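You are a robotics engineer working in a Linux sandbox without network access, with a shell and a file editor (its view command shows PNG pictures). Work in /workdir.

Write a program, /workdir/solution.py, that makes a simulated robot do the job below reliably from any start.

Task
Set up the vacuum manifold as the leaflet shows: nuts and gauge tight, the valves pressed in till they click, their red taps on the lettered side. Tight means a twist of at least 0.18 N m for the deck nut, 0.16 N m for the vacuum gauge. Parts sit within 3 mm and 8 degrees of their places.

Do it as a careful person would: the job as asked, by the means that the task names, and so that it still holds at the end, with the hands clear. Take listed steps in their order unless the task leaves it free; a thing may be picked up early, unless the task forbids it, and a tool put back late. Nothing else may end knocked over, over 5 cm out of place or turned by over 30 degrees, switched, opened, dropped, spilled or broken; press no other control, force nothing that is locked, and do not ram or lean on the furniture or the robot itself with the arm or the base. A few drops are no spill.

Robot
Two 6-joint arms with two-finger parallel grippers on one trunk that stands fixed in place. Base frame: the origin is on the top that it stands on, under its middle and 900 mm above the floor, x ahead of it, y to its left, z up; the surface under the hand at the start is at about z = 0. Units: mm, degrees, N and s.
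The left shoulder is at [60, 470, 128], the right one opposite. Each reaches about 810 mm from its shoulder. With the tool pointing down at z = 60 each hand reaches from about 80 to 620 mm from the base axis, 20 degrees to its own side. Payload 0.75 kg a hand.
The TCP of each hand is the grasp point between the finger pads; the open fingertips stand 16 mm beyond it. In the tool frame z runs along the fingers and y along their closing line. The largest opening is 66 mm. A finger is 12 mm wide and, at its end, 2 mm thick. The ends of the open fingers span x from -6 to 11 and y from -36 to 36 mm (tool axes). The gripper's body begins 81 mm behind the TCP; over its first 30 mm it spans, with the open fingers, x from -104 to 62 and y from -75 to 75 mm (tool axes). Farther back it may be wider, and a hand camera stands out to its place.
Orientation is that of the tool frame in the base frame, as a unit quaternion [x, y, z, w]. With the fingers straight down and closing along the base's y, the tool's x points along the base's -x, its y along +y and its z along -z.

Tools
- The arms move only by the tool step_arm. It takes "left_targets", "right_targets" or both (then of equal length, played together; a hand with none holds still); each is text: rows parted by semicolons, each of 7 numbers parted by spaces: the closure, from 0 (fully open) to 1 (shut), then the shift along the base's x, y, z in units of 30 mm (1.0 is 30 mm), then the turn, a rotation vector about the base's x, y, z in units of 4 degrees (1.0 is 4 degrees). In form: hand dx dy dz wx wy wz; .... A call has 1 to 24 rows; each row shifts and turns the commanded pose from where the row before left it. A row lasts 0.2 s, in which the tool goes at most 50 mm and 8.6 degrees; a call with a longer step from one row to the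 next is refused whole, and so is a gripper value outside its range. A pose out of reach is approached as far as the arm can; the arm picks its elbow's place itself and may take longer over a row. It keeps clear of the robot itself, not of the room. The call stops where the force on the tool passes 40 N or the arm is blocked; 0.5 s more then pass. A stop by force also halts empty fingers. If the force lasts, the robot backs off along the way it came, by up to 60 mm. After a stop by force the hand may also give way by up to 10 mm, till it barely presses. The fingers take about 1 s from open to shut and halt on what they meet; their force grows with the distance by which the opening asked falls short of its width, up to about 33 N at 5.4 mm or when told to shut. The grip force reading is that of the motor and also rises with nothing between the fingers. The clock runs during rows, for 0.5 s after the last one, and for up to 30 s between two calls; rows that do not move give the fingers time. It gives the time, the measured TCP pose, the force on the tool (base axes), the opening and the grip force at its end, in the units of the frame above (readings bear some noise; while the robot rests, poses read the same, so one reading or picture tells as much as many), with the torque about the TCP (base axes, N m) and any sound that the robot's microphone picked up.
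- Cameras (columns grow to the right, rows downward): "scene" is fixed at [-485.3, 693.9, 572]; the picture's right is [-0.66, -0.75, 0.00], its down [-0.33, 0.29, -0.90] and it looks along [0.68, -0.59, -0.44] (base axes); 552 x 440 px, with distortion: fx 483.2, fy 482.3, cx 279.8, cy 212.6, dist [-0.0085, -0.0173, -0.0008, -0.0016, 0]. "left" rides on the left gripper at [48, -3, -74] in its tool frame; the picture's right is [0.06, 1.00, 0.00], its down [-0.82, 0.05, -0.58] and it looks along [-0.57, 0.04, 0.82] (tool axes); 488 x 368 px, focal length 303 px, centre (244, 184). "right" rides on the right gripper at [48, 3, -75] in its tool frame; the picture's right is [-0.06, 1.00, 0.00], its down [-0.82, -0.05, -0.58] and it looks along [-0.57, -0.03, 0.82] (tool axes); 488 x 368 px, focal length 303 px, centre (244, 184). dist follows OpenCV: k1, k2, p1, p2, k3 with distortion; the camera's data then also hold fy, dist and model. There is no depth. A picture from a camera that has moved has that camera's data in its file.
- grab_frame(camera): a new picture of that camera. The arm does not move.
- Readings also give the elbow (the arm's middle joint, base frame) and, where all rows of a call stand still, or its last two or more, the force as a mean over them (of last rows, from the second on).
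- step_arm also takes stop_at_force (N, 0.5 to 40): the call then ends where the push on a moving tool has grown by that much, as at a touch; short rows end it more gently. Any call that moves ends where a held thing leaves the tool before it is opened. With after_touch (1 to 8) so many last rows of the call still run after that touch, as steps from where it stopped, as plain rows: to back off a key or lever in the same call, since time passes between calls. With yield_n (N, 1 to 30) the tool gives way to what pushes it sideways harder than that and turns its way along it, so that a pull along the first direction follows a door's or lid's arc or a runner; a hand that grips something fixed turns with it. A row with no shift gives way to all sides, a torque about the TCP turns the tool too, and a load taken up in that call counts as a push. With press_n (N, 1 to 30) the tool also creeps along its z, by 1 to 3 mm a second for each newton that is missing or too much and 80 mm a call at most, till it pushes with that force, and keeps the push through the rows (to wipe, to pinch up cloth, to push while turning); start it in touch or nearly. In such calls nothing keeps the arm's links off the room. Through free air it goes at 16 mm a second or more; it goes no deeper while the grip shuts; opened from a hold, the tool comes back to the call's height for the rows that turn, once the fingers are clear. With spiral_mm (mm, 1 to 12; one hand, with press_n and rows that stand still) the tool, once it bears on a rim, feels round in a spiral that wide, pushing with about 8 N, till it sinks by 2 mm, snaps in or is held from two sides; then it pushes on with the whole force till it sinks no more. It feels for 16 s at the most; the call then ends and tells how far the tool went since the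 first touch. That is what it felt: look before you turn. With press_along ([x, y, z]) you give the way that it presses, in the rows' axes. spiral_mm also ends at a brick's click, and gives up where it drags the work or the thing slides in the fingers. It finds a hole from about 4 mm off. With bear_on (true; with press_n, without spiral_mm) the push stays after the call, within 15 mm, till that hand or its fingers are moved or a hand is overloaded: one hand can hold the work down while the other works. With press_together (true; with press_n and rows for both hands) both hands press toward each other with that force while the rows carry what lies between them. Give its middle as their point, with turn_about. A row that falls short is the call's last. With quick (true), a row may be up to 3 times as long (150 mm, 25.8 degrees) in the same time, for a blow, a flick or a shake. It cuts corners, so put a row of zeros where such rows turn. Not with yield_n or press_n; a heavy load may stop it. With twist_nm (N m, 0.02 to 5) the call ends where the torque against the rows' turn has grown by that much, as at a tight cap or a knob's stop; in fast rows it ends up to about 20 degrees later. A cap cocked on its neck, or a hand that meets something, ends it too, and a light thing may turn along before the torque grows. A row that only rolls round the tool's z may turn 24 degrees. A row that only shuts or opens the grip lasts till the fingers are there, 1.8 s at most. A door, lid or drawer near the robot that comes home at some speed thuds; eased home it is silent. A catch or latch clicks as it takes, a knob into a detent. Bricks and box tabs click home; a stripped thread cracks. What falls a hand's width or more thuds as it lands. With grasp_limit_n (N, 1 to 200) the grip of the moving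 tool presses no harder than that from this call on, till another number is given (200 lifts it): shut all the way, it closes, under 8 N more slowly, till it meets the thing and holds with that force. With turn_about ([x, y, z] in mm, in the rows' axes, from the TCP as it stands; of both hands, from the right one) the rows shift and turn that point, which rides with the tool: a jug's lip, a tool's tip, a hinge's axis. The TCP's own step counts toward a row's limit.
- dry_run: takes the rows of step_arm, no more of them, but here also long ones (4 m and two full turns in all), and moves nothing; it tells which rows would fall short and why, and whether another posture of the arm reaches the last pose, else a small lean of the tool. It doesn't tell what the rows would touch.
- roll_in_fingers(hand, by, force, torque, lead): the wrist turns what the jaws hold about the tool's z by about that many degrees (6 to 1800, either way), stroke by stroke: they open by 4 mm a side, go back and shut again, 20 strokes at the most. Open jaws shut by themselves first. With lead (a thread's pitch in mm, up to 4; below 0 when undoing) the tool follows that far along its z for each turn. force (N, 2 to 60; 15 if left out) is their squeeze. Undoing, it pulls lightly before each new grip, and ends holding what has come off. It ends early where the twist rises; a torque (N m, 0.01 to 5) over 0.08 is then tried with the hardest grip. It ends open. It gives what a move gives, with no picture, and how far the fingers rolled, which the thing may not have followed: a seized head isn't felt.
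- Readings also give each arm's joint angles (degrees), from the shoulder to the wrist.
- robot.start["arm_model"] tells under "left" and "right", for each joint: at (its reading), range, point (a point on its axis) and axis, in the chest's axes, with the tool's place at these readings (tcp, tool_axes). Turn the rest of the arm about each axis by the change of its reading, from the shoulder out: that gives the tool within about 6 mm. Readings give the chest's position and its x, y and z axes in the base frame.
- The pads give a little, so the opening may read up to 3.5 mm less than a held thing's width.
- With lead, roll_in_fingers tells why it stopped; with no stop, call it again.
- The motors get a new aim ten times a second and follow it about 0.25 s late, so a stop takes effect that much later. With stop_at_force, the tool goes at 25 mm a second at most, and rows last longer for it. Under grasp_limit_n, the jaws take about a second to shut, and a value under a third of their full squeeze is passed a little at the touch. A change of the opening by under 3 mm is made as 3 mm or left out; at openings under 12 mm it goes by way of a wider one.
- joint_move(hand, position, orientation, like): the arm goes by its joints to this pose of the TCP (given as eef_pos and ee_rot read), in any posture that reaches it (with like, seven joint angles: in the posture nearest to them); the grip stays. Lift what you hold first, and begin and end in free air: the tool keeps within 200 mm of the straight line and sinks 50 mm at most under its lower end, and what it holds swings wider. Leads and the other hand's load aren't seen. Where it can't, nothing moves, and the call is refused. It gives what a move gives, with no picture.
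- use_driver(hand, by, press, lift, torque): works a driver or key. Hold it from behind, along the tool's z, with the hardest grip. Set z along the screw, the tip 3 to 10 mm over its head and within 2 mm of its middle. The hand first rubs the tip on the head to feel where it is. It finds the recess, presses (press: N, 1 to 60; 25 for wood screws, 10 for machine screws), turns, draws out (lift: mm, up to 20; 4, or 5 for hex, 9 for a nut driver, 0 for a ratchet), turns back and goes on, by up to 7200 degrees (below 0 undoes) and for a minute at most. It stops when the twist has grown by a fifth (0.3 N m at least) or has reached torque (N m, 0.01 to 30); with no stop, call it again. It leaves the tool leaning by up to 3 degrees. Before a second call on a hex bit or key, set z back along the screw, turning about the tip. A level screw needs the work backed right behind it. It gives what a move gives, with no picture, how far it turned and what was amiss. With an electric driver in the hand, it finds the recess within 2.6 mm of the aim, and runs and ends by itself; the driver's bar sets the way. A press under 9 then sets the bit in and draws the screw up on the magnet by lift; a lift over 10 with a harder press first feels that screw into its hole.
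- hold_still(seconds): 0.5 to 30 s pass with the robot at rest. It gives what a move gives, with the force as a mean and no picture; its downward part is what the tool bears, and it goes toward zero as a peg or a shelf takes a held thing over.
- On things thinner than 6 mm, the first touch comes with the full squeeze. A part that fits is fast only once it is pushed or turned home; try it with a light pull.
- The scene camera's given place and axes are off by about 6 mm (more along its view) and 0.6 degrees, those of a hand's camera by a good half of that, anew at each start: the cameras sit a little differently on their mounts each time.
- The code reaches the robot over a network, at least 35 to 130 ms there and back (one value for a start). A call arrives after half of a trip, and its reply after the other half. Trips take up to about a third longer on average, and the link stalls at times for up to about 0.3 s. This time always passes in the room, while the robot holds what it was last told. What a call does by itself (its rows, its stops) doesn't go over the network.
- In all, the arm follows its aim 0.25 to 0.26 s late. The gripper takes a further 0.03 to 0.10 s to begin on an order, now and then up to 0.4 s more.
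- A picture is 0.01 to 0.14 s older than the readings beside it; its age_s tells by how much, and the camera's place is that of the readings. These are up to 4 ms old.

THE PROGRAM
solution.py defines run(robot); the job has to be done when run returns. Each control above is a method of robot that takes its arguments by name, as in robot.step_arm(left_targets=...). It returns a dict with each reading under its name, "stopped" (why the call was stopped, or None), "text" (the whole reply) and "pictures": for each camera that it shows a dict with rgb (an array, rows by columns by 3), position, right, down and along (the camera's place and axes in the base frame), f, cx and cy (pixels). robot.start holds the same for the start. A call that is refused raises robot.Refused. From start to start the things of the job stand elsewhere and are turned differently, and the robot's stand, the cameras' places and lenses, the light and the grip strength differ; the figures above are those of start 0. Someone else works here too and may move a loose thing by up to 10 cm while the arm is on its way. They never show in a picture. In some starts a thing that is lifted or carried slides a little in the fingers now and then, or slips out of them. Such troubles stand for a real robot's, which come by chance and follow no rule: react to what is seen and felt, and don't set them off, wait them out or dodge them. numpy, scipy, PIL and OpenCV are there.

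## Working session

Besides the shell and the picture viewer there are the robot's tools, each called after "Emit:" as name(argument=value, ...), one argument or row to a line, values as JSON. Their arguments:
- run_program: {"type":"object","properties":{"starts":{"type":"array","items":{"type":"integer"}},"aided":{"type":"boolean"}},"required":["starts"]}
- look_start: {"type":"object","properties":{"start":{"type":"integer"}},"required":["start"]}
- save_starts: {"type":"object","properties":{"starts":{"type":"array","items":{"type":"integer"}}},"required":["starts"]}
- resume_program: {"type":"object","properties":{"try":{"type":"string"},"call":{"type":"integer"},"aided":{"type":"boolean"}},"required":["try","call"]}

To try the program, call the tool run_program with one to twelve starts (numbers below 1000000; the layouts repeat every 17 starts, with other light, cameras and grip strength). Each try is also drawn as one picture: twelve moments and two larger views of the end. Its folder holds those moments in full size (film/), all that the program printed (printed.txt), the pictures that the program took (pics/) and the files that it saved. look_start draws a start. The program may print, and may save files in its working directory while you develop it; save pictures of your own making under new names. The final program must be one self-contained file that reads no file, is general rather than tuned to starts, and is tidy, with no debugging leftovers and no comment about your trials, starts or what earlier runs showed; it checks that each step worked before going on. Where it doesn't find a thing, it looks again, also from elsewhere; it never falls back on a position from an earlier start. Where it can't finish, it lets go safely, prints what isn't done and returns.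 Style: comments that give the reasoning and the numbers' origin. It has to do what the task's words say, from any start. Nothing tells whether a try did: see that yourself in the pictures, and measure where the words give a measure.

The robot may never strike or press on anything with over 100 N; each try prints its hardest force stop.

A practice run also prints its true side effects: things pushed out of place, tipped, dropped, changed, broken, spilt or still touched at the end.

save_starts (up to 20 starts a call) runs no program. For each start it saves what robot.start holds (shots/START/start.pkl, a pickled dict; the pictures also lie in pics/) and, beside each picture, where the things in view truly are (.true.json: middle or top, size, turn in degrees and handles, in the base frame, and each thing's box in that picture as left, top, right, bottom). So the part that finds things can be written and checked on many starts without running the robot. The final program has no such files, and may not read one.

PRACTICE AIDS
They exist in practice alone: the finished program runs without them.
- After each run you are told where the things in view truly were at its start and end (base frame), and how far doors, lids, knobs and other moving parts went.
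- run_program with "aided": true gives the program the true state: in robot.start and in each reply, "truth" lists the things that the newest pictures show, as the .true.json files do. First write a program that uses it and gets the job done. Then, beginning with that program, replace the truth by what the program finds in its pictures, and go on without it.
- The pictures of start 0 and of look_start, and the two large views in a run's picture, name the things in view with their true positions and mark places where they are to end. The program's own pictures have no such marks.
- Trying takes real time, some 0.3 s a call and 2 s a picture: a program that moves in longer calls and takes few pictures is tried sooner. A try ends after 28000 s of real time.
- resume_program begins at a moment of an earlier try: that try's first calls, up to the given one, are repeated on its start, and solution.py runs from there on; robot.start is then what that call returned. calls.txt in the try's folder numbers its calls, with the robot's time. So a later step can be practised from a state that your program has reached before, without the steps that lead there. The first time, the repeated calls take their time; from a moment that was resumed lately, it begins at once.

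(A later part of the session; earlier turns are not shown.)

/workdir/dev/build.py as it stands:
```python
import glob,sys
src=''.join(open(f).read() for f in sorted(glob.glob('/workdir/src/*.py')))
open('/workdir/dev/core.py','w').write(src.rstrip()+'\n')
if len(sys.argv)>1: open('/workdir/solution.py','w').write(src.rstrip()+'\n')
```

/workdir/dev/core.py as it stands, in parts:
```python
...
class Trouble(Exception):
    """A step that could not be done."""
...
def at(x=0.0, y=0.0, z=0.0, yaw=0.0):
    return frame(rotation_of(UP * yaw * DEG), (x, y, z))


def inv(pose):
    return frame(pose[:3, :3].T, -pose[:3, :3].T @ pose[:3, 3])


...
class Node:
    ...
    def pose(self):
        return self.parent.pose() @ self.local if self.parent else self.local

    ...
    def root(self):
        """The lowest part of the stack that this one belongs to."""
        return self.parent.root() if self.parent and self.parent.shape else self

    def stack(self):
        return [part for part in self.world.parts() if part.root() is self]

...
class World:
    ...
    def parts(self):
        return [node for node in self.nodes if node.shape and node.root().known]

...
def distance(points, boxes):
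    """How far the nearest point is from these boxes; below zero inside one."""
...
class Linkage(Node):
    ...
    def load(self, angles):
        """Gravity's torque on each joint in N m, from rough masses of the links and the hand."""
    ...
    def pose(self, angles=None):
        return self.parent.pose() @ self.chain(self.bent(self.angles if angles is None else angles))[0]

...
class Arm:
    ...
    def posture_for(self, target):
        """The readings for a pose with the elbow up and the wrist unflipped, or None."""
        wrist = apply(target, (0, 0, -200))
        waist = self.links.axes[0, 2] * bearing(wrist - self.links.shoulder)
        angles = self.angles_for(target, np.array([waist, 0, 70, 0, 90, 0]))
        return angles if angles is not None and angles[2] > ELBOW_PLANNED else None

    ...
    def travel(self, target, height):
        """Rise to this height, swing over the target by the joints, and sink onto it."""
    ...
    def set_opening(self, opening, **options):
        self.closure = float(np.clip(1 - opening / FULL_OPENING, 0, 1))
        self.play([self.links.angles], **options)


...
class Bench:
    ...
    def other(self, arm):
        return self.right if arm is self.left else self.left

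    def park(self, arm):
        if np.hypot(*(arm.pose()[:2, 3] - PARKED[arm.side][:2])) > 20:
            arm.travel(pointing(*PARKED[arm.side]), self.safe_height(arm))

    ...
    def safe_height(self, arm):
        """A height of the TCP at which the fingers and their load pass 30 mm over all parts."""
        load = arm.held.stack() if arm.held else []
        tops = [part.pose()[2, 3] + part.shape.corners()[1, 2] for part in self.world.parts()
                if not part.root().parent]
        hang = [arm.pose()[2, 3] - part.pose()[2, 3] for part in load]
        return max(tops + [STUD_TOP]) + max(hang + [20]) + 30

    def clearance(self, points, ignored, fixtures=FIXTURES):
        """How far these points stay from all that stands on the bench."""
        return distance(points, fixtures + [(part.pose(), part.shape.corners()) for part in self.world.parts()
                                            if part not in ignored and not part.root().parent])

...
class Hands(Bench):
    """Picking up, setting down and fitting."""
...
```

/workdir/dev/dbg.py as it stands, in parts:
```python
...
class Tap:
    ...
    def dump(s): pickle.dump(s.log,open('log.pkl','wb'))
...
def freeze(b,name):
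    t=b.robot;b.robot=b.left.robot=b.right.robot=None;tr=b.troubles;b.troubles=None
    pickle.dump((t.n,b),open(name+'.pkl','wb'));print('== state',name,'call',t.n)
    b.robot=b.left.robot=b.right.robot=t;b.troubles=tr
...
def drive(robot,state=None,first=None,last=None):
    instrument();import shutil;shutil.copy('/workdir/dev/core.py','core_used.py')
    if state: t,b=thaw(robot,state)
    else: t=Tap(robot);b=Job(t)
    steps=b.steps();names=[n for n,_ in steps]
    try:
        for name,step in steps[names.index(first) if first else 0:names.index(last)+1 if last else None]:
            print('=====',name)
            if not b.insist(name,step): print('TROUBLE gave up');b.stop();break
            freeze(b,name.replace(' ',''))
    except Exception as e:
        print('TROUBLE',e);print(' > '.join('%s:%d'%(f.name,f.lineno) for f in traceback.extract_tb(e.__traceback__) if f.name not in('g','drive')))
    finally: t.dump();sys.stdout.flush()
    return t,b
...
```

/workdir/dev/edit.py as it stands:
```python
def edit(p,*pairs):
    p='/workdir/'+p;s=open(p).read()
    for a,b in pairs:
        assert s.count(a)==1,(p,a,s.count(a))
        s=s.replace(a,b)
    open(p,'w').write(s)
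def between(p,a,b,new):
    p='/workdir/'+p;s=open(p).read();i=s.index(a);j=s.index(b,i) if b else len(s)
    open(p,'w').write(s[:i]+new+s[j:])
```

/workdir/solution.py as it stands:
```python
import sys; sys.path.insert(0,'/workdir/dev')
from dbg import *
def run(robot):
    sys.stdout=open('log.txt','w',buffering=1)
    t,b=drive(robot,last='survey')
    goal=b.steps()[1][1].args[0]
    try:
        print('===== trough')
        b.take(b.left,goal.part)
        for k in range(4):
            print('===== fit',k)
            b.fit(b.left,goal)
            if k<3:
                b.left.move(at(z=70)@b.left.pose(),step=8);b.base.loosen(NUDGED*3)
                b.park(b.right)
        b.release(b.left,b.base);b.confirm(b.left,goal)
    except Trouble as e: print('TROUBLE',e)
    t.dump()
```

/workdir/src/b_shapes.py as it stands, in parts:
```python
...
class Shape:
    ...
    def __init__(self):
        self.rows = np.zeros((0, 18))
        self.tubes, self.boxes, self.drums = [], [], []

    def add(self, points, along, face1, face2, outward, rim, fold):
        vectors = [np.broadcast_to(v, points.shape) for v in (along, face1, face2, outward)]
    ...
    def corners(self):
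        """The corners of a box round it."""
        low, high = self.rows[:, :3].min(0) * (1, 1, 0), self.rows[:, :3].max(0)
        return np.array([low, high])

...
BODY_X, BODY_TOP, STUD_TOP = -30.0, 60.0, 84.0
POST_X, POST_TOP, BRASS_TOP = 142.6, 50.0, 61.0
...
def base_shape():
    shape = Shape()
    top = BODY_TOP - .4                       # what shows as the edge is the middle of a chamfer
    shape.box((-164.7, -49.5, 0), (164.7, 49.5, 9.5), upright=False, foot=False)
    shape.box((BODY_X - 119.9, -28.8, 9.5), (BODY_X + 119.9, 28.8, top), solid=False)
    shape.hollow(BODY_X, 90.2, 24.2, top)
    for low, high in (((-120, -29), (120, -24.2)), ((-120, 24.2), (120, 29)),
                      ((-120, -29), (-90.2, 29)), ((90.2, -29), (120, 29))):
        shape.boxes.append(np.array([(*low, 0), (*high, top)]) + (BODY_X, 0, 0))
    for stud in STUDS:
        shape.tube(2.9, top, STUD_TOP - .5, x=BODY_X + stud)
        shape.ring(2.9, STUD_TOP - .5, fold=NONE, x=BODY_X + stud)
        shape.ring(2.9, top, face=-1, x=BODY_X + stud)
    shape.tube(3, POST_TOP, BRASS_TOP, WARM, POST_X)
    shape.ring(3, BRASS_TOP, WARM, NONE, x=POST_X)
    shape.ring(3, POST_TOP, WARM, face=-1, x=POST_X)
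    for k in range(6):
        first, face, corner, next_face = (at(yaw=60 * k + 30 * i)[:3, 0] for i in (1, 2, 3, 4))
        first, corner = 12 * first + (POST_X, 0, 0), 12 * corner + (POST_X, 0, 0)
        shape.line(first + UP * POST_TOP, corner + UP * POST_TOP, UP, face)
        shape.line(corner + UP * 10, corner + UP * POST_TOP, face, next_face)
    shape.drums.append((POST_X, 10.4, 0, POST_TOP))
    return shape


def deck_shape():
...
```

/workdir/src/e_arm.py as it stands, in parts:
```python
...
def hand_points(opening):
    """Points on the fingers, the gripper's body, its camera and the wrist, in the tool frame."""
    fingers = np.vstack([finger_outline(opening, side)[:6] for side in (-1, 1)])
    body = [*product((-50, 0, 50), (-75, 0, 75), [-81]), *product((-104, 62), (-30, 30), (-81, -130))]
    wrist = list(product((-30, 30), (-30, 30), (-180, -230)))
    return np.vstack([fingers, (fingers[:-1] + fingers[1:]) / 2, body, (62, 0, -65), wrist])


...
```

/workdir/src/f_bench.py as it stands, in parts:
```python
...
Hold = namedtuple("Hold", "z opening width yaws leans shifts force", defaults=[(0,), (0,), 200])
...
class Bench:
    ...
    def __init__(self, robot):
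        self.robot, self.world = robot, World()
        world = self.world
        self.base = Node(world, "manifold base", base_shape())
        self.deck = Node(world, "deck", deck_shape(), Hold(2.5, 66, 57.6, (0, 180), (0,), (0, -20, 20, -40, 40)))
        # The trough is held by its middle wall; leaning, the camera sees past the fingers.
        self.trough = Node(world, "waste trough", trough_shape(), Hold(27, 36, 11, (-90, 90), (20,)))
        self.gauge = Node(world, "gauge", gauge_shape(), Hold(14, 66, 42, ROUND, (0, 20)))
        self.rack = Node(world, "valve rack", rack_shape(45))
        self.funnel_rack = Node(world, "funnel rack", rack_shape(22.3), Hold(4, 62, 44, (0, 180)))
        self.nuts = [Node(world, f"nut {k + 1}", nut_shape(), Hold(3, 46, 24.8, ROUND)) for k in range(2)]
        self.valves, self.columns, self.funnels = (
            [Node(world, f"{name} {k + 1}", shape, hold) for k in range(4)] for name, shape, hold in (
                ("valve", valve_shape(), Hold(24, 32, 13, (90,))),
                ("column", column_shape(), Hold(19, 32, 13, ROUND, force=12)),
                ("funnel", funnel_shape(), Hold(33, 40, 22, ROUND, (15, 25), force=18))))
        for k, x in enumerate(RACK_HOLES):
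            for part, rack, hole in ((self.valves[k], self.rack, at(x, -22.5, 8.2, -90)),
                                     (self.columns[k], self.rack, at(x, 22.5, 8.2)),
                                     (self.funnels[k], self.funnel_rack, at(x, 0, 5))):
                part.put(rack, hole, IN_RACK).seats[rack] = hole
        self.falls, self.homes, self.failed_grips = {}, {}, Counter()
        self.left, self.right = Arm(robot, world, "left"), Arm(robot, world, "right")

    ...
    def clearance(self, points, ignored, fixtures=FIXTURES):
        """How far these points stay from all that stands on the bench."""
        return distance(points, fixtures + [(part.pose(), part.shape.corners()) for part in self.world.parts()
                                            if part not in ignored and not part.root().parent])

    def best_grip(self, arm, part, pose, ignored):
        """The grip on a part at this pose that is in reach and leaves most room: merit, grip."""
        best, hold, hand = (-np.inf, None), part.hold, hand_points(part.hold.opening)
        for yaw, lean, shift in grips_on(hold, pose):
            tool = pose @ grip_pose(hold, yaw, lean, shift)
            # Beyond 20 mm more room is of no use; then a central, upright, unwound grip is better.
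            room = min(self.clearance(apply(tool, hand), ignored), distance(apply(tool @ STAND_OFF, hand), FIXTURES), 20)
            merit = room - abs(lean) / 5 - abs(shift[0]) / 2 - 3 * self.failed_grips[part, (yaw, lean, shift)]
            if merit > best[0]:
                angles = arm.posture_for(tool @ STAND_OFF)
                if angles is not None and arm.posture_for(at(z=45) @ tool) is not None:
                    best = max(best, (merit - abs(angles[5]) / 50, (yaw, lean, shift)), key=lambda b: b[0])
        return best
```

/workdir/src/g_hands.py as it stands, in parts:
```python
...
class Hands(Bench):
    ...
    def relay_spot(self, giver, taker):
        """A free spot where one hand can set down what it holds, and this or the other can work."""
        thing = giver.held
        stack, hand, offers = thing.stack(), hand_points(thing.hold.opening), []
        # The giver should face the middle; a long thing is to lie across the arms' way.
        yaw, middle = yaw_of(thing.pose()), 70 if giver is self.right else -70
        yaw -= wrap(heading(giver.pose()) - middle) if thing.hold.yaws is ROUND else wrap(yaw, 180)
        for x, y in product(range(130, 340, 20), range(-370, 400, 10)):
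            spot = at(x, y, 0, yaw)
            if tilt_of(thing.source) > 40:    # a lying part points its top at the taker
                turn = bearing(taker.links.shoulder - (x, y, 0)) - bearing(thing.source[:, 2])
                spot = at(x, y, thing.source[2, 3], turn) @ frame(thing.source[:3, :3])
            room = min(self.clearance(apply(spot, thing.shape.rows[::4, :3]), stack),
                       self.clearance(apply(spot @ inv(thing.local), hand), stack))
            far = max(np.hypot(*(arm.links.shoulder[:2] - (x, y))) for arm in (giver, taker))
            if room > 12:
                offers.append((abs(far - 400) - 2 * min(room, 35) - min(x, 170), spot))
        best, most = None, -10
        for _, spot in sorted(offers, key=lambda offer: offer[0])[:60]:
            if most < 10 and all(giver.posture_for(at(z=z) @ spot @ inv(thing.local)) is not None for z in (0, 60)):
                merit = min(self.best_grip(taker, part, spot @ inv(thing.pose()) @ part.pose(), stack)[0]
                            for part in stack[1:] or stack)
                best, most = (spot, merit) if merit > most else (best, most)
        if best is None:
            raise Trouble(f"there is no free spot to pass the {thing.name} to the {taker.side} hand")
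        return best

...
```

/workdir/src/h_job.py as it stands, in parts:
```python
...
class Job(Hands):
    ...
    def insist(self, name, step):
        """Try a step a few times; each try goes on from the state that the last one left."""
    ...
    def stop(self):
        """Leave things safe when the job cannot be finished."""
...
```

View /workdir/dev/m.png

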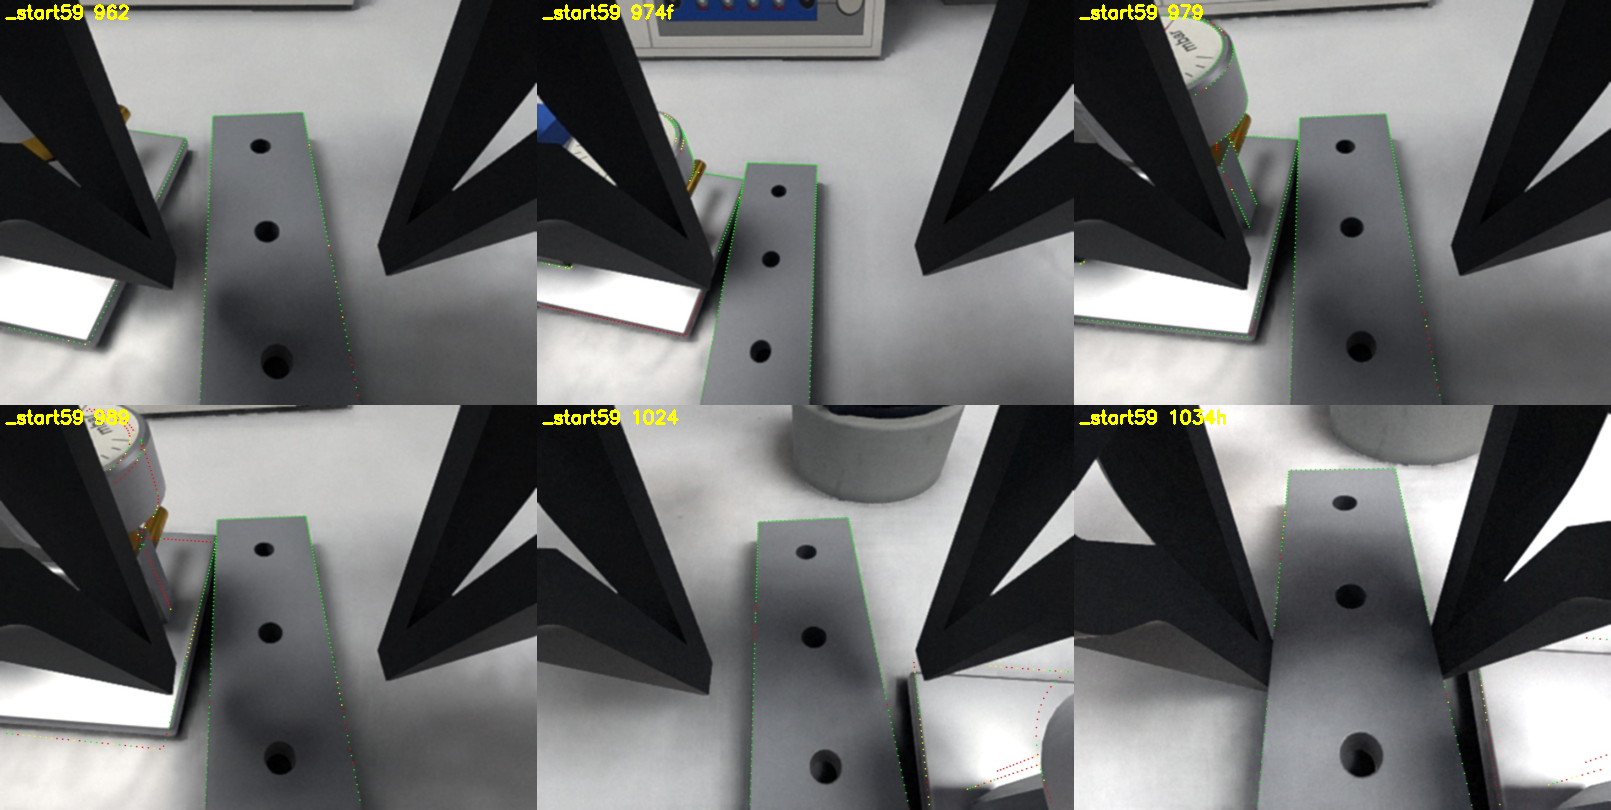

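```bash
cd /workdir && cat > dev/t_drag.py <<'E'
import pickle,sys,numpy as np
np.set_printoptions(precision=1,suppress=True,linewidth=200)
log=pickle.load(open('/workdir/runs/'+sys.argv[1]+'/log.pkl','rb'));a,b=int(sys.argv[2]),int(sys.argv[3])
J=[0,1,3,4,5,6]
for i in range(a,b):
    n,kw,r=log[i]
    if n!='step_arm': continue
    side='left' if 'left_targets' in kw else 'right'
    j=i-1
    while side+'_eef_pos' not in log[j][2]: j-=1
    p=log[j][2]
    R=np.array([[float(v) for v in x.split()] for x in kw[side+'_targets'].split(';')])
    print(i,'%2d c%.1f'%(len(R),R[0,0]),'cmd',R[:,1:4].sum(0)*30,'roll %4.0f'%(R[:,6].sum()*4),'moved',np.subtract(r[side+'_eef_pos'],p[side+'_eef_pos']),'dj',np.subtract(r[side+'_joint angles'],p[side+'_joint angles'])[J][:5],'F',np.array(r[side+'_wrist_force']))
E
python dev/t_drag.py 045_start64 245 304
```

```text
245  1 c0.3 cmd [0. 0. 0.] roll    0 moved [ 0.9 -0.9  0.9] dj [-0.1 -0.2  0.   0.1 -0.3] F [ 2.8 -3.6 -0.8]
246 14 c0.3 cmd [0. 0. 0.] roll  319 moved [ 1.1 -0.3  0.6] dj [-0.4 -0.1 -0.1  0.2 -0.1] F [ 1.3 -1.8 -0.5]
248  3 c0.3 cmd [ 3.2  5.9 18.8] roll   -0 moved [ 2.7  5.1 20.6] dj [-1.4 -2.6 -2.1  0.1  4.4] F [-1.3  1.  -0.4]
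249  4 c0.3 cmd [-1.5 -0.7 -9.3] roll   -0 moved [-0.2 -1.8 -5.4] dj [ 0.3  0.6  0.7  0.  -1.4] F [1.3 0.7 3.9]
250  4 c0.3 cmd [-2.1  0.1 -8.7] roll   -0 moved [-1.6  0.2 -8.9] dj [ 0.5  0.9  1.  -0.1 -1.4] F [0.6 0.1 3.7]
251  2 c0.3 cmd [-1.4 -0.5 -4.6] roll    0 moved [-1.5 -0.1 -5.1] dj [ 0.3  0.4  0.8  0.  -1.3] F [0.9 0.5 4.6]
252  2 c0.3 cmd [-0.7 -0.6 -2.4] roll    0 moved [-0.4 -0.5 -2.3] dj [ 0.2  0.3  0.3  0.  -0.5] F [0.9 0.1 4.1]
253  1 c0.3 cmd [ 1.6 -2.   6.3] roll   -0 moved [-0.5  0.1 -0.2] dj [0.  0.  0.  0.  0.1] F [ 1.1 -1.1 -3.1]
254  1 c1.0 cmd [0. 0. 0.] roll    0 moved [0.  0.2 0.1] dj [-0.1  0.   0.   0.1  0.1] F [ 3.  -2.7 -0.4]
255 14 c1.0 cmd [0. 0. 0.] roll -319 moved [-2.3  0.   0.6] dj [ 0.4  0.  -0.2  0.1  0.6] F [-2.1  1.5  1.4]
256  1 c0.3 cmd [0. 0. 0.] roll    0 moved [ 1.4 -0.6  0.2] dj [-0.1  0.   0.  -0.2 -0.3] F [-0.3 -1.3 -0.5]
257 14 c0.3 cmd [0. 0. 0.] roll  319 moved [ 1.4 -0.5  0.2] dj [-0.2  0.  -0.1  0.1 -0.2] F [ 2.  -2.6 -0.3]
259  3 c0.3 cmd [ 2.5  5.8 19. ] roll   -0 moved [ 2.9  5.9 21.5] dj [-1.6 -3.  -2.   0.   4.4] F [-0.8 -0.1 -0.6]
260  5 c0.3 cmd [-2.1 -1.3 -9.9] roll   -0 moved [-1.2 -1.9 -6.4] dj [ 0.6  0.6  0.9  0.  -1.6] F [ 1.5 -0.1  4.8]
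261  4 c0.3 cmd [-2.  -0.4 -8.5] roll   -0 moved [-2.  -1.7 -9.2] dj [ 0.7  1.3  0.8 -0.1 -1.6] F [1.4 0.1 5.2]
262  2 c0.3 cmd [-1.1  0.4 -4.2] roll   -0 moved [-1.   1.8 -4.3] dj [ 0.   0.1  0.9  0.  -0.9] F [ 1.2 -1.1  4.1]
263  2 c0.3 cmd [-0.7 -1.2 -2.6] roll   -0 moved [-0.8 -1.2 -2.9] dj [ 0.3  0.7  0.   0.  -0.2] F [0.1 2.2 2.9]
264  1 c0.3 cmd [ 1.8 -1.9  6.2] roll   -0 moved [-0.5  0.  -0.8] dj [ 0.1  0.2  0.   0.1 -0.1] F [-0.4 -0.7 -4. ]
265  1 c1.0 cmd [0. 0. 0.] roll    0 moved [ 0.2 -0.2  0.3] dj [-0.1  0.   0.   0.1  0.1] F [ 0.   0.3 -3.5]
266 24 c1.0 cmd [0. 0. 0.] roll -166 moved [-0.3 -3.3  1.2] dj [ 0.3  0.  -0.3  0.3 -0.2] F [-1.1 -2.6 -4.7]
267 22 c1.0 cmd [0. 0. 0.] roll -152 moved [-2.2  2.4 -0.1] dj [ 0.1  0.   0.  -0.1  0.8] F [-4.2 -0.7  2.7]
268  1 c0.3 cmd [0. 0. 0.] roll    0 moved [0.1 0.1 0.1] dj [ 0.1  0.   0.  -0.1  0. ] F [-1.9  2.1 -2.1]
269 14 c0.3 cmd [0. 0. 0.] roll  319 moved [ 3.2 -0.4  0.3] dj [-0.6  0.  -0.1  0.  -0.5] F [ 2.5 -1.6 -0.1]
271  3 c0.3 cmd [ 1.9  5.4 19.3] roll   -0 moved [ 2.8  5.4 20.7] dj [-1.  -3.1 -1.8 -0.5  4.1] F [ 2.2 -2.3  0.6]
272  4 c0.3 cmd [-2.5 -1.3 -9.1] roll   -0 moved [-1.1 -3.1 -4.9] dj [ 0.6  0.7  0.5  0.1 -1.3] F [ 1.3 -0.7  5.1]
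273  4 c0.3 cmd [-2.5  0.5 -8.8] roll   -0 moved [-2.6  0.3 -8.4] dj [ 0.5  0.4  1.4  0.  -1.8] F [1.1 0.3 3.6]
274  3 c0.3 cmd [-1.1 -0.1 -5.2] roll    0 moved [-1.5  0.7 -6. ] dj [ 0.   0.9  0.6  0.2 -0.7] F [ 0.5 -0.3  4.7]
275  1 c0.3 cmd [-0.3 -0.9 -2.2] roll    0 moved [-0.4 -0.7 -2.4] dj [ 0.2  0.3  0.2  0.  -0.4] F [ 1.  -0.1  4.6]
276  1 c0.3 cmd [ 2.4 -1.5  6.2] roll   -0 moved [-0.2 -0.1 -0.3] dj [ 0.1  0.   0.   0.  -0.1] F [-0.9  0.1 -2.3]
277  1 c1.0 cmd [0. 0. 0.] roll    0 moved [ 0.2 -0.1  0.2] dj [-0.1  0.   0.   0.   0. ] F [-1.6  0.1 -0.4]
278 24 c1.0 cmd [0. 0. 0.] roll -166 moved [-0.9 -1.   0.2] dj [ 0.4  0.2 -0.2  0.   0.2] F [ -2.2   0.3 -10.9]
279 22 c1.0 cmd [0. 0. 0.] roll -153 moved [-0.4  5.5 -0.4] dj [-0.3  0.   0.1 -0.6  1.1] F [-3.   6.6  3.7]
280  1 c0.3 cmd [0. 0. 0.] roll    0 moved [ 1.7 -2.9 -0.2] dj [ 0.   0.   0.   0.1 -1. ] F [ 0.7 -0.9 -1.2]
281 14 c0.3 cmd [0. 0. 0.] roll  319 moved [ 0.4 -2.   1.8] dj [-0.2  0.  -0.3  0.5  0. ] F [ 3.  -1.6 -0.7]
283  3 c0.3 cmd [ 4.2  9.  19. ] roll   -0 moved [ 4.1  7.1 21. ] dj [-1.8 -3.5 -1.6 -0.1  4. ] F [-0.6  0.5 -2. ]
284  4 c0.3 cmd [-1.7  0.2 -9.5] roll   -0 moved [ 0.1  0.1 -6.3] dj [-0.1  0.6  0.8  0.  -1.3] F [0.3 0.4 3.4]
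285  4 c0.3 cmd [-2.5 -0.5 -8.2] roll   -0 moved [-2.6 -0.4 -7.4] dj [ 0.8  0.9  0.9 -0.2 -1.2] F [ 1.2 -0.3  5. ]
286  3 c0.3 cmd [-1.2 -0.6 -5.2] roll    0 moved [-0.6 -0.2 -5.6] dj [ 0.2  0.4  0.8  0.  -1.3] F [0.7 1.1 3.9]
287  2 c0.3 cmd [-1.1 -0.7 -2.6] roll    0 moved [-0.8 -0.8 -2.5] dj [-0.1  0.6  0.1  0.4 -0.3] F [ 1.2 -0.5  4.9]
288  1 c0.3 cmd [ 2.4 -1.4  6.1] roll   -0 moved [-0.1 -0.1 -0.2] dj [0. 0. 0. 0. 0.] F [-0.7 -0.3 -2.8]
289  1 c1.0 cmd [0. 0. 0.] roll    0 moved [-0.3 -0.1  0.2] dj [0.1 0.  0.  0.  0. ] F [ 2.4 -2.8  0.2]
290 24 c1.0 cmd [0. 0. 0.] roll -166 moved [-0.4 -2.9  1. ] dj [ 0.3  0.1 -0.3  0.3 -0.2] F [-0.7 -7.5 -5.3]
291 22 c1.0 cmd [0. 0. 0.] roll -152 moved [-2.8  2.7 -0.4] dj [ 0.1 -0.1  0.2  0.1  0.9] F [-3.  -2.6  4. ]
292  1 c0.3 cmd [0. 0. 0.] roll    0 moved [0.  0.1 0.1] dj [0. 0. 0. 0. 0.] F [-1.5  1.6 -0.1]
293 14 c0.3 cmd [0. 0. 0.] roll  319 moved [4.  0.5 0.2] dj [-0.5  0.  -0.1 -0.5 -0.4] F [ 1.2 -1.7 -0.7]
295  3 c0.3 cmd [ 1.8  3.9 18.8] roll   -0 moved [ 2.7  3.4 19.1] dj [-1.  -2.5 -2.  -0.2  3.9] F [ 0.9 -1.  -2.1]
296  4 c0.3 cmd [-2.5 -0.8 -8.2] roll   -0 moved [-2.  -1.6 -3.4] dj [ 0.5  0.1  0.7  0.2 -1.2] F [1.  0.2 4.5]
297  4 c0.3 cmd [-1.8 -0.2 -9.1] roll   -0 moved [-0.9  0.3 -8.6] dj [ 0.1  1.2  0.8  0.1 -1.2] F [ 0.4 -0.1  4.5]
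298  3 c0.3 cmd [-1.7 -0.9 -5.2] roll   -0 moved [-1.2 -1.2 -4.9] dj [ 0.4  0.6  0.6  0.  -1.1] F [ 0.9 -0.1  3.8]
299  2 c0.3 cmd [-1.1 -0.2 -3.1] roll   -0 moved [-1.9 -0.3 -3.2] dj [ 0.5  0.1  0.5  0.  -0.7] F [-0.3  0.3  4. ]
300  1 c0.3 cmd [ 2.4 -1.4  6.1] roll   -0 moved [ 0.2  0.1 -0.2] dj [-0.1  0.   0.1  0.1  0. ] F [-0.1 -2.6 -2. ]
301  1 c1.0 cmd [0. 0. 0.] roll    0 moved [0.1 0.  0.1] dj [ 0.1  0.  -0.1 -0.2  0. ] F [ 0.6 -3.9 -0.5]
302 24 c1.0 cmd [0. 0. 0.] roll -166 moved [-1.1 -2.8 -0.1] dj [ 0.6  0.1 -0.1  0.1 -0.3] F [-2.6 -4.7 -3.2]
303 22 c1.0 cmd [0. 0. 0.] roll -152 moved [-1.6  3.4  0. ] dj [ 0.   0.   0.1 -0.2  0.9] F [1.3 0.5 0.9]
```

```bash
cd /workdir && export OMP_NUM_THREADS=1 OPENBLAS_NUM_THREADS=1 && python - <<'E'
import sys; sys.path.insert(0,'dev')
from edit import *
edit('src/e_arm.py',('''    body = [*product((-50, 0, 50), (-75, 0, 75), [-81]), *product((-104, 62), (-30, 30), (-81, -130))]
''','''    roots = [(x, side * (y + opening / 2), -59) for x, y in ((-30, 18), (17, 28)) for side in (-1, 1)]
    body = [*product((-50, 0, 50), (-75, 0, 75), [-81]), *product((-104, 62), (-30, 30), (-81, -130))]
'''),('''(fingers[:-1] + fingers[1:]) / 2, body,''','''(fingers[:-1] + fingers[1:]) / 2, roots, body,'''))
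edit('src/f_bench.py',('''Hold(4, 62, 44, (0, 180)))''','''Hold(4, 62, 44, (0, 180), (0,), (0, -20, 20)))'''),
('''- 3 * self.failed_grips''','''- 6 * self.failed_grips'''))
E
python dev/build.py; (python dev/t_plan.py 0 1 2 3 4 5 6 7 8 > /tmp/a2.out 2>&1 &  python dev/t_plan.py 9 10 11 12 13 14 15 16 > /tmp/b2.out 2>&1; wait); cat /tmp/a2.out /tmp/b2.out | sed -E 's/\| (valve|column) [^|]*//g; s/\| funnel [234] merit[0-9] ?//g'
```

```text
0 deck merit-4 | funnel 1 merit3 relay[170.0, -60.0] 
1 waste trough merit1 | deck clear(4, 'left', [326.0, 358.0, 84.0]) | funnel 1 merit2 relay[170.0, -80.0] 
2 waste trough merit-5 | deck merit1 | gauge clear(5, 'right', [353.0, -202.0, 152.0]) | funnel 1 merit2 relay[170.0, -80.0] 
3 waste trough clear(-13, 'right', [311.0, -155.0, 80.0]) relay[150.0, -140.0] | gauge clear(-15, 'right', [430.0, -191.0, 90.0]) merit-33 | funnel 1 merit3 relay[170.0, -120.0] 
4 nut 2 clear(8, 'right', [144.0, -332.0, 100.0]) | funnel 1 clear(-9, 'right', [383.0, -217.0, 61.0]) merit-19 relay[150.0, -50.0] | tidying up clear(-18, 'right', [393.0, -209.0, 31.0])
5 waste trough merit2 | nut 2 clear(-6, 'right', [124.0, -341.0, 118.0]) merit-6 | funnel 1 merit3 relay[170.0, -130.0] 
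6 waste trough merit-4 | funnel 1 merit3 relay[170.0, -120.0] 
7 waste trough relay[150.0, -120.0] | nut 1 !!! there is no free spot to pass the nut 1 to the left hand
8 waste trough merit-4 | gauge clear(0, 'right', [353.0, -203.0, 149.0]) | funnel 1 merit1 relay[170.0, -110.0] 
9 waste trough relay[170.0, -100.0] | funnel 1 merit2 relay[170.0, -80.0] 
10 waste trough merit-1 | deck clear(9, 'left', [203.0, 348.0, 84.0]) merit-14 | gauge clear(0, 'right', [421.0, -215.0, 96.0]) merit-14 | funnel 1 clear(-15, 'left', [72.0, -57.0, 139.0]) merit3 relay[150.0, -120.0] 
11 waste trough relay[170.0, -130.0] | gauge clear(-6, 'right', [433.0, -215.0, 96.0]) merit-23 | funnel 1 clear(-19, 'left', [68.0, -17.0, 156.0]) merit1 relay[150.0, -150.0] | funnel 2 clear(-20, 'left', [85.0, -8.0, 190.0]) merit1 
12 waste trough relay[170.0, -130.0] | funnel 1 clear(-15, 'left', [72.0, -57.0, 139.0]) merit3 relay[150.0, -120.0] 
13 nut 1 clear(-6, 'right', [128.0, -338.0, 100.0]) merit-6 | gauge clear(6, 'right', [360.0, -296.0, 166.0]) | funnel 1 clear(-1, 'left', [66.0, -74.0, 179.0]) merit2 relay[170.0, -100.0] 
14 waste trough relay[170.0, -130.0] | gauge clear(7, 'right', [351.0, -216.0, 149.0]) | funnel 1 clear(-15, 'left', [72.0, -57.0, 139.0]) merit3 relay[150.0, -120.0] 
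15 waste trough merit-4 | deck clear(-3, 'left', [350.0, 356.0, 135.0]) | nut 2 clear(-6, 'right', [124.0, -341.0, 118.0]) merit-6 | funnel 1 merit1 relay[170.0, -150.0] 
16 waste trough merit-4 | funnel 1 clear(6, 'right', [310.0, -190.0, 180.0]) merit-3 relay[170.0, -140.0] | tidying up clear(-9, 'right', [378.0, -214.0, 31.0])
```

```bash
cd /workdir && export OMP_NUM_THREADS=1 OPENBLAS_NUM_THREADS=1 && python - <<'E'
import sys; sys.path.insert(0,'dev')
from edit import *
edit('src/b_shapes.py',('''        self.tubes, self.boxes, self.drums = [], [], []
''','''        self.tubes, self.boxes, self.drums = [], [], []
        self.bulk = []                        # boxes to keep off, where one round it all is too coarse
'''),('''    shape.drums.append((POST_X, 10.4, 0, POST_TOP))
''','''    shape.drums.append((POST_X, 10.4, 0, POST_TOP))
    shape.bulk = np.array([((-165, -50, 0), (165, 50, 10)), ((-150, -29, 0), (90, 29, STUD_TOP)),
                           ((90, -12, 0), (155, 50, BRASS_TOP))]).tolist()
'''))
edit('src/f_bench.py',('''        return distance(points, fixtures + [(part.pose(), part.shape.corners()) for part in self.world.parts()
                                            if part not in ignored and not part.root().parent])
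''','''        parts = [part for part in self.world.parts() if part not in ignored and not part.root().parent]
        return distance(points, fixtures + [(part.pose(), box) for part in parts
                                            for box in part.shape.bulk or [part.shape.corners()]])
'''))
edit('src/b_shapes.py',('''    shape.bulk = np.array([((-165, -50, 0), (165, 50, 10)), ((-150, -29, 0), (90, 29, STUD_TOP)),
                           ((90, -12, 0), (155, 50, BRASS_TOP))]).tolist()
''','''    shape.bulk = [((-165, -50, 0), (165, 50, 10)), ((-150, -29, 0), (90, 29, STUD_TOP)),
                  ((90, -12, 0), (155, 50, BRASS_TOP))]
'''))
between('src/g_hands.py','''            if room > 12:
''','''        if best is None:
            raise Trouble(f"there is no free''','''            if room > 5:
                offers.append((abs(far - 400) - 2 * min(room, 35) - min(x, 170) + 300 * (room < 12), spot))
        best, most, reached = None, -10, 0
        for _, spot in sorted(offers, key=lambda offer: offer[0]):
            if all(giver.posture_for(at(z=z) @ spot @ inv(thing.local)) is not None for z in (0, 60)):
                merit = min(self.best_grip(taker, part, spot @ inv(thing.pose()) @ part.pose(), stack)[0]
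                            for part in stack[1:] or stack)
                best, most = (spot, merit) if merit > most else (best, most)
                reached += 1
            if most > 10 or best is not None and reached > 50:
                break
''')
E
python dev/build.py; (python dev/t_plan.py 0 1 2 3 4 5 6 7 8 > /tmp/a2.out 2>&1 &  python dev/t_plan.py 9 10 11 12 13 14 15 16 > /tmp/b2.out 2>&1; wait); cat /tmp/a2.out /tmp/b2.out | sed -E 's/\| (valve|column) [^|]*//g; s/\| funnel [234] merit[0-9] ?//g'
```

```text
0 valve 1 clear(-14, 'left', [193.0, 485.0, 129.0]) merit-14 | funnel 1 merit3 relay[170.0, -60.0] 
1 deck clear(4, 'left', [321.0, 358.0, 84.0]) | funnel 1 merit2 relay[170.0, -90.0] 
2 gauge clear(5, 'right', [353.0, -202.0, 152.0]) | funnel 1 merit2 relay[150.0, -60.0] 
3 waste trough clear(-13, 'right', [311.0, -155.0, 80.0]) relay[170.0, -120.0] | gauge clear(-15, 'right', [430.0, -191.0, 90.0]) merit-33 | funnel 1 merit1 relay[170.0, -150.0] 
4 nut 2 clear(8, 'right', [144.0, -332.0, 100.0]) | funnel 1 clear(-9, 'right', [383.0, -217.0, 61.0]) merit-19 relay[170.0, -50.0] | tidying up clear(-18, 'right', [393.0, -209.0, 31.0])
5 nut 2 clear(-6, 'right', [124.0, -341.0, 118.0]) merit-6 | funnel 1 merit2 relay[170.0, -70.0] 
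6 valve 1 clear(-27, 'left', [182.0, 468.0, 129.0]) merit-27 | funnel 1 merit3 relay[170.0, -60.0] 
7 waste trough relay[170.0, -120.0] | funnel 1 merit0 relay[150.0, -100.0] 
8 gauge clear(0, 'right', [353.0, -203.0, 149.0]) | funnel 1 merit1 relay[170.0, -110.0] 
9 waste trough relay[170.0, -100.0] | funnel 1 merit2 relay[170.0, -90.0] 
10 deck clear(9, 'left', [203.0, 348.0, 84.0]) merit-14 | gauge clear(0, 'right', [421.0, -215.0, 96.0]) merit-14 | funnel 1 merit3 relay[150.0, -140.0] 
11 waste trough relay[170.0, -130.0] | gauge clear(-6, 'right', [433.0, -215.0, 96.0]) merit-23 | funnel 1 merit1 relay[170.0, -150.0] 
12 waste trough relay[170.0, -130.0] | funnel 1 merit3 relay[170.0, -120.0] 
13 nut 1 clear(-6, 'right', [128.0, -338.0, 100.0]) merit-6 | gauge clear(6, 'right', [360.0, -296.0, 166.0]) | funnel 1 merit2 relay[170.0, -70.0] 
14 waste trough relay[170.0, -130.0] | gauge clear(7, 'right', [351.0, -216.0, 149.0]) | funnel 1 merit1 relay[170.0, -110.0] 
15 deck clear(-3, 'left', [350.0, 356.0, 135.0]) | nut 2 clear(-6, 'right', [124.0, -341.0, 118.0]) merit-6 | funnel 1 merit2 relay[170.0, -90.0] 
16 valve 4 clear(7, 'left', [389.0, 352.0, 153.0]) merit0 | funnel 1 clear(0, 'right', [314.0, -180.0, 180.0]) merit-3 relay[170.0, -90.0] | tidying up clear(-9, 'right', [378.0, -214.0, 31.0]) merit3
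```

```bash
cd /workdir && cat > dev/drops.py <<'E'
import sys; sys.path.insert(0,'/workdir/dev')
from dbg import *
def run(robot,order=('deck','gauge!','valve 1','column 1','funnel 1!','valve 2','column 2!','valve 3!','nut 1!')):
    sys.stdout=open('log.txt','w',buffering=1)
    t,b=drive(robot,last='survey')
    todo={n[:-1] for n in order if n[-1]=='!'}
    fit=core.Hands.fit
    def dropping(s,arm,goal):
        if goal.part.name in todo:
            todo.remove(goal.part.name);s.park(s.other(arm))
            p=arm.pose()[:3,3];q=(goal.support.pose()@goal.seat)[:3,3]
            # a free place near the way
            best=max(((min(s.clearance(np.array([[x,y,5.]]),[]),70)-.15*np.hypot(x-(p[0]+q[0])/2,y-(p[1]+q[1])/2),x,y) for x in range(150,360,10) for y in (range(-20,420,10) if arm is s.left else range(-380,20,10))))
            pose=arm.pose().copy();pose[:3,3]=best[1],best[2],100
            arm.travel(pose,s.safe_height(arm));print('DROP at',best[1:])
            arm.set_opening(66);arm.set_opening(0)
        return fit(s,arm,goal)
    core.Hands.fit=dropping
    steps=dict(b.steps())
    try:
        for name in order:
            name=name.rstrip('!');print('=====',name)
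            if not b.insist(name,steps[name]): print('TROUBLE gave up');b.stop()
            freeze(b,name.replace(' ',''))
    except Exception as e:
        print('TROUBLE',repr(e));print(' > '.join('%s:%d'%(f.name,f.lineno) for f in traceback.extract_tb(e.__traceback__) if f.name not in('g','drive')))
    t.dump()
E
cp dev/drops.py solution.py
```

```text
(no output)
```

Emit:
run_program(
  starts=[59,60,62],
)

```text
start 59: the program ran to its end; ended at 1860 s after 634 calls; force stops 0; side effects: vm column1 is still touched; picture: runs/047_start59/film.png
truly, at the start (base frame, mm): manifold base middle [250.0, 118.0, 42.0], turned -106.0 degrees; waste trough middle [237.0, -113.0, 22.0], turned -3.0 degrees; manifold deck middle [339.0, 386.0, 6.0], turned 3.0 degrees; spin column middle [261.0, 530.0, 26.0], turned -91.0 degrees; column funnel middle [205.0, -196.0, 34.0], turned -89.0 degrees; spin column middle [306.0, 529.0, 26.0], turned -91.0 degrees; column funnel middle [250.0, -195.0, 34.0], turned -89.0 degrees; spin column middle [351.0, 529.0, 26.0], turned -91.0 degrees; column funnel middle [295.0, -194.0, 34.0], turned -89.0 degrees; spin column middle [396.0, 528.0, 26.0], turned -91.0 degrees; column funnel middle [340.0, -194.0, 34.0], turned -89.0 degrees; deck nut middle [129.0, -304.0, 8.0], turned -126.0 degrees; deck nut middle [219.0, -295.0, 8.0], turned -110.0 degrees; vacuum gauge middle [383.0, -262.0, 18.0], turned -69.0 degrees; luer valve middle [257.0, 485.0, 29.0], turned -91.0 degrees; luer valve middle [302.0, 484.0, 29.0], turned -91.0 degrees
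truly, at the end (base frame, mm):

start 60: the program ran to its end; ended at 3336 s after 1432 calls; force stops 0; side effects: none; picture: runs/047_start60/film.png
truly, at the start (base frame, mm): manifold base middle [209.0, 132.0, 42.0], turned -64.0 degrees; waste trough middle [271.0, -112.0, 22.0], turned -21.0 degrees; manifold deck middle [288.0, 385.0, 6.0], turned 2.0 degrees; spin column middle [204.0, 523.0, 26.0], turned -97.0 degrees; column funnel middle [214.0, -220.0, 34.0], turned -89.0 degrees; spin column middle [248.0, 518.0, 26.0], turned -97.0 degrees; column funnel middle [259.0, -220.0, 34.0], turned -89.0 degrees; spin column middle [293.0, 512.0, 26.0], turned -97.0 degrees; column funnel middle [304.0, -219.0, 34.0], turned -89.0 degrees; spin column middle [338.0, 507.0, 26.0], turned -97.0 degrees; column funnel middle [349.0, -218.0, 34.0], turned -89.0 degrees; deck nut middle [134.0, -284.0, 8.0], turned -101.0 degrees; deck nut middle [147.0, -205.0, 8.0], turned -101.0 degrees; vacuum gauge middle [332.0, -294.0, 18.0], turned -103.0 degrees; luer valve middle [195.0, 479.0, 29.0], turned -97.0 degrees; luer valve middle [240.0, 474.0, 29.0], turned -97.0 degrees
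truly, at the end (base frame, mm): manifold base middle [204.0, 129.0, 42.0], turned -66.0 degrees; waste trough middle [271.0, -112.0, 22.0], turned -21.0 degrees; manifold deck middle [191.0, 157.0, 66.0], turned -66.0 degrees; spin column middle [216.0, 102.0, 111.0], turned -116.0 degrees; column funnel middle [216.0, 102.0, 145.0], turned -73.0 degrees; spin column middle [306.0, 297.0, 7.0], turned 56.0 degrees; column funnel middle [103.0, -148.0, 34.0], turned -90.0 degrees; spin column middle [293.0, 513.0, 26.0], turned -97.0 degrees; column funnel middle [148.0, -148.0, 34.0], turned -89.0 degrees; spin column middle [338.0, 507.0, 26.0], turned -97.0 degrees; column funnel middle [193.0, -147.0, 34.0], turned -89.0 degrees; deck nut middle [134.0, -284.0, 8.0], turned -101.0 degrees; deck nut middle [150.0, 253.0, 80.0], turned -73.0 degrees; vacuum gauge middle [261.0, -1.0, 68.0], turned 3.0 degrees; luer valve middle [213.0, 101.0, 83.0], turned -67.0 degrees; luer valve middle [197.0, 138.0, 83.0], turned -65.0 degrees

start 62: the program ran to its end; ended at 1271 s after 654 calls; force stops 0; side effects: none; picture: runs/047_start62/film.png
truly, at the start (base frame, mm): manifold base middle [271.0, 78.0, 42.0], turned -86.0 degrees; waste trough middle [247.0, -142.0, 22.0], turned 5.0 degrees; manifold deck middle [339.0, 370.0, 6.0], turned 8.0 degrees; spin column middle [280.0, 530.0, 26.0], turned -98.0 degrees; column funnel middle [190.0, -223.0, 34.0], turned -85.0 degrees; spin column middle [325.0, 524.0, 26.0], turned -98.0 degrees; column funnel middle [235.0, -219.0, 34.0], turned -85.0 degrees; spin column middle [369.0, 517.0, 26.0], turned -98.0 degrees; column funnel middle [279.0, -215.0, 34.0], turned -85.0 degrees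; spin column middle [414.0, 511.0, 26.0], turned -98.0 degrees; column funnel middle [324.0, -212.0, 34.0], turned -85.0 degrees; deck nut middle [125.0, -200.0, 8.0], turned -75.0 degrees; deck nut middle [381.0, -267.0, 8.0], turned -73.0 degrees; vacuum gauge middle [449.0, -201.0, 18.0], turned -82.0 degrees; luer valve middle [271.0, 486.0, 29.0], turned -98.0 degrees; luer valve middle [315.0, 480.0, 29.0], turned -98.0 degrees
truly, at the end (base frame, mm): manifold base middle [264.0, 76.0, 42.0], turned -86.0 degrees; waste trough middle [247.0, -142.0, 22.0], turned 5.0 degrees; manifold deck middle [261.0, 106.0, 66.0], turned -87.0 degrees; spin column middle [265.0, 47.0, 111.0], turned -107.0 degrees; column funnel middle [190.0, -222.0, 34.0], turned -85.0 degrees; spin column middle [262.0, 87.0, 111.0], turned -110.0 degrees; column funnel middle [234.0, -219.0, 34.0], turned -85.0 degrees; spin column middle [368.0, 518.0, 26.0], turned -98.0 degrees; column funnel middle [279.0, -215.0, 34.0], turned -85.0 degrees; spin column middle [413.0, 511.0, 26.0], turned -98.0 degrees; column funnel middle [324.0, -211.0, 34.0], turned -85.0 degrees; deck nut middle [125.0, -200.0, 8.0], turned -75.0 degrees; deck nut middle [255.0, 210.0, 80.0], turned 151.0 degrees; vacuum gauge middle [272.0, -66.0, 68.0], turned 70.0 degrees; luer valve middle [262.0, 46.0, 83.0], turned -87.0 degrees; luer valve middle [259.0, 86.0, 83.0], turned -87.0 degrees
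```

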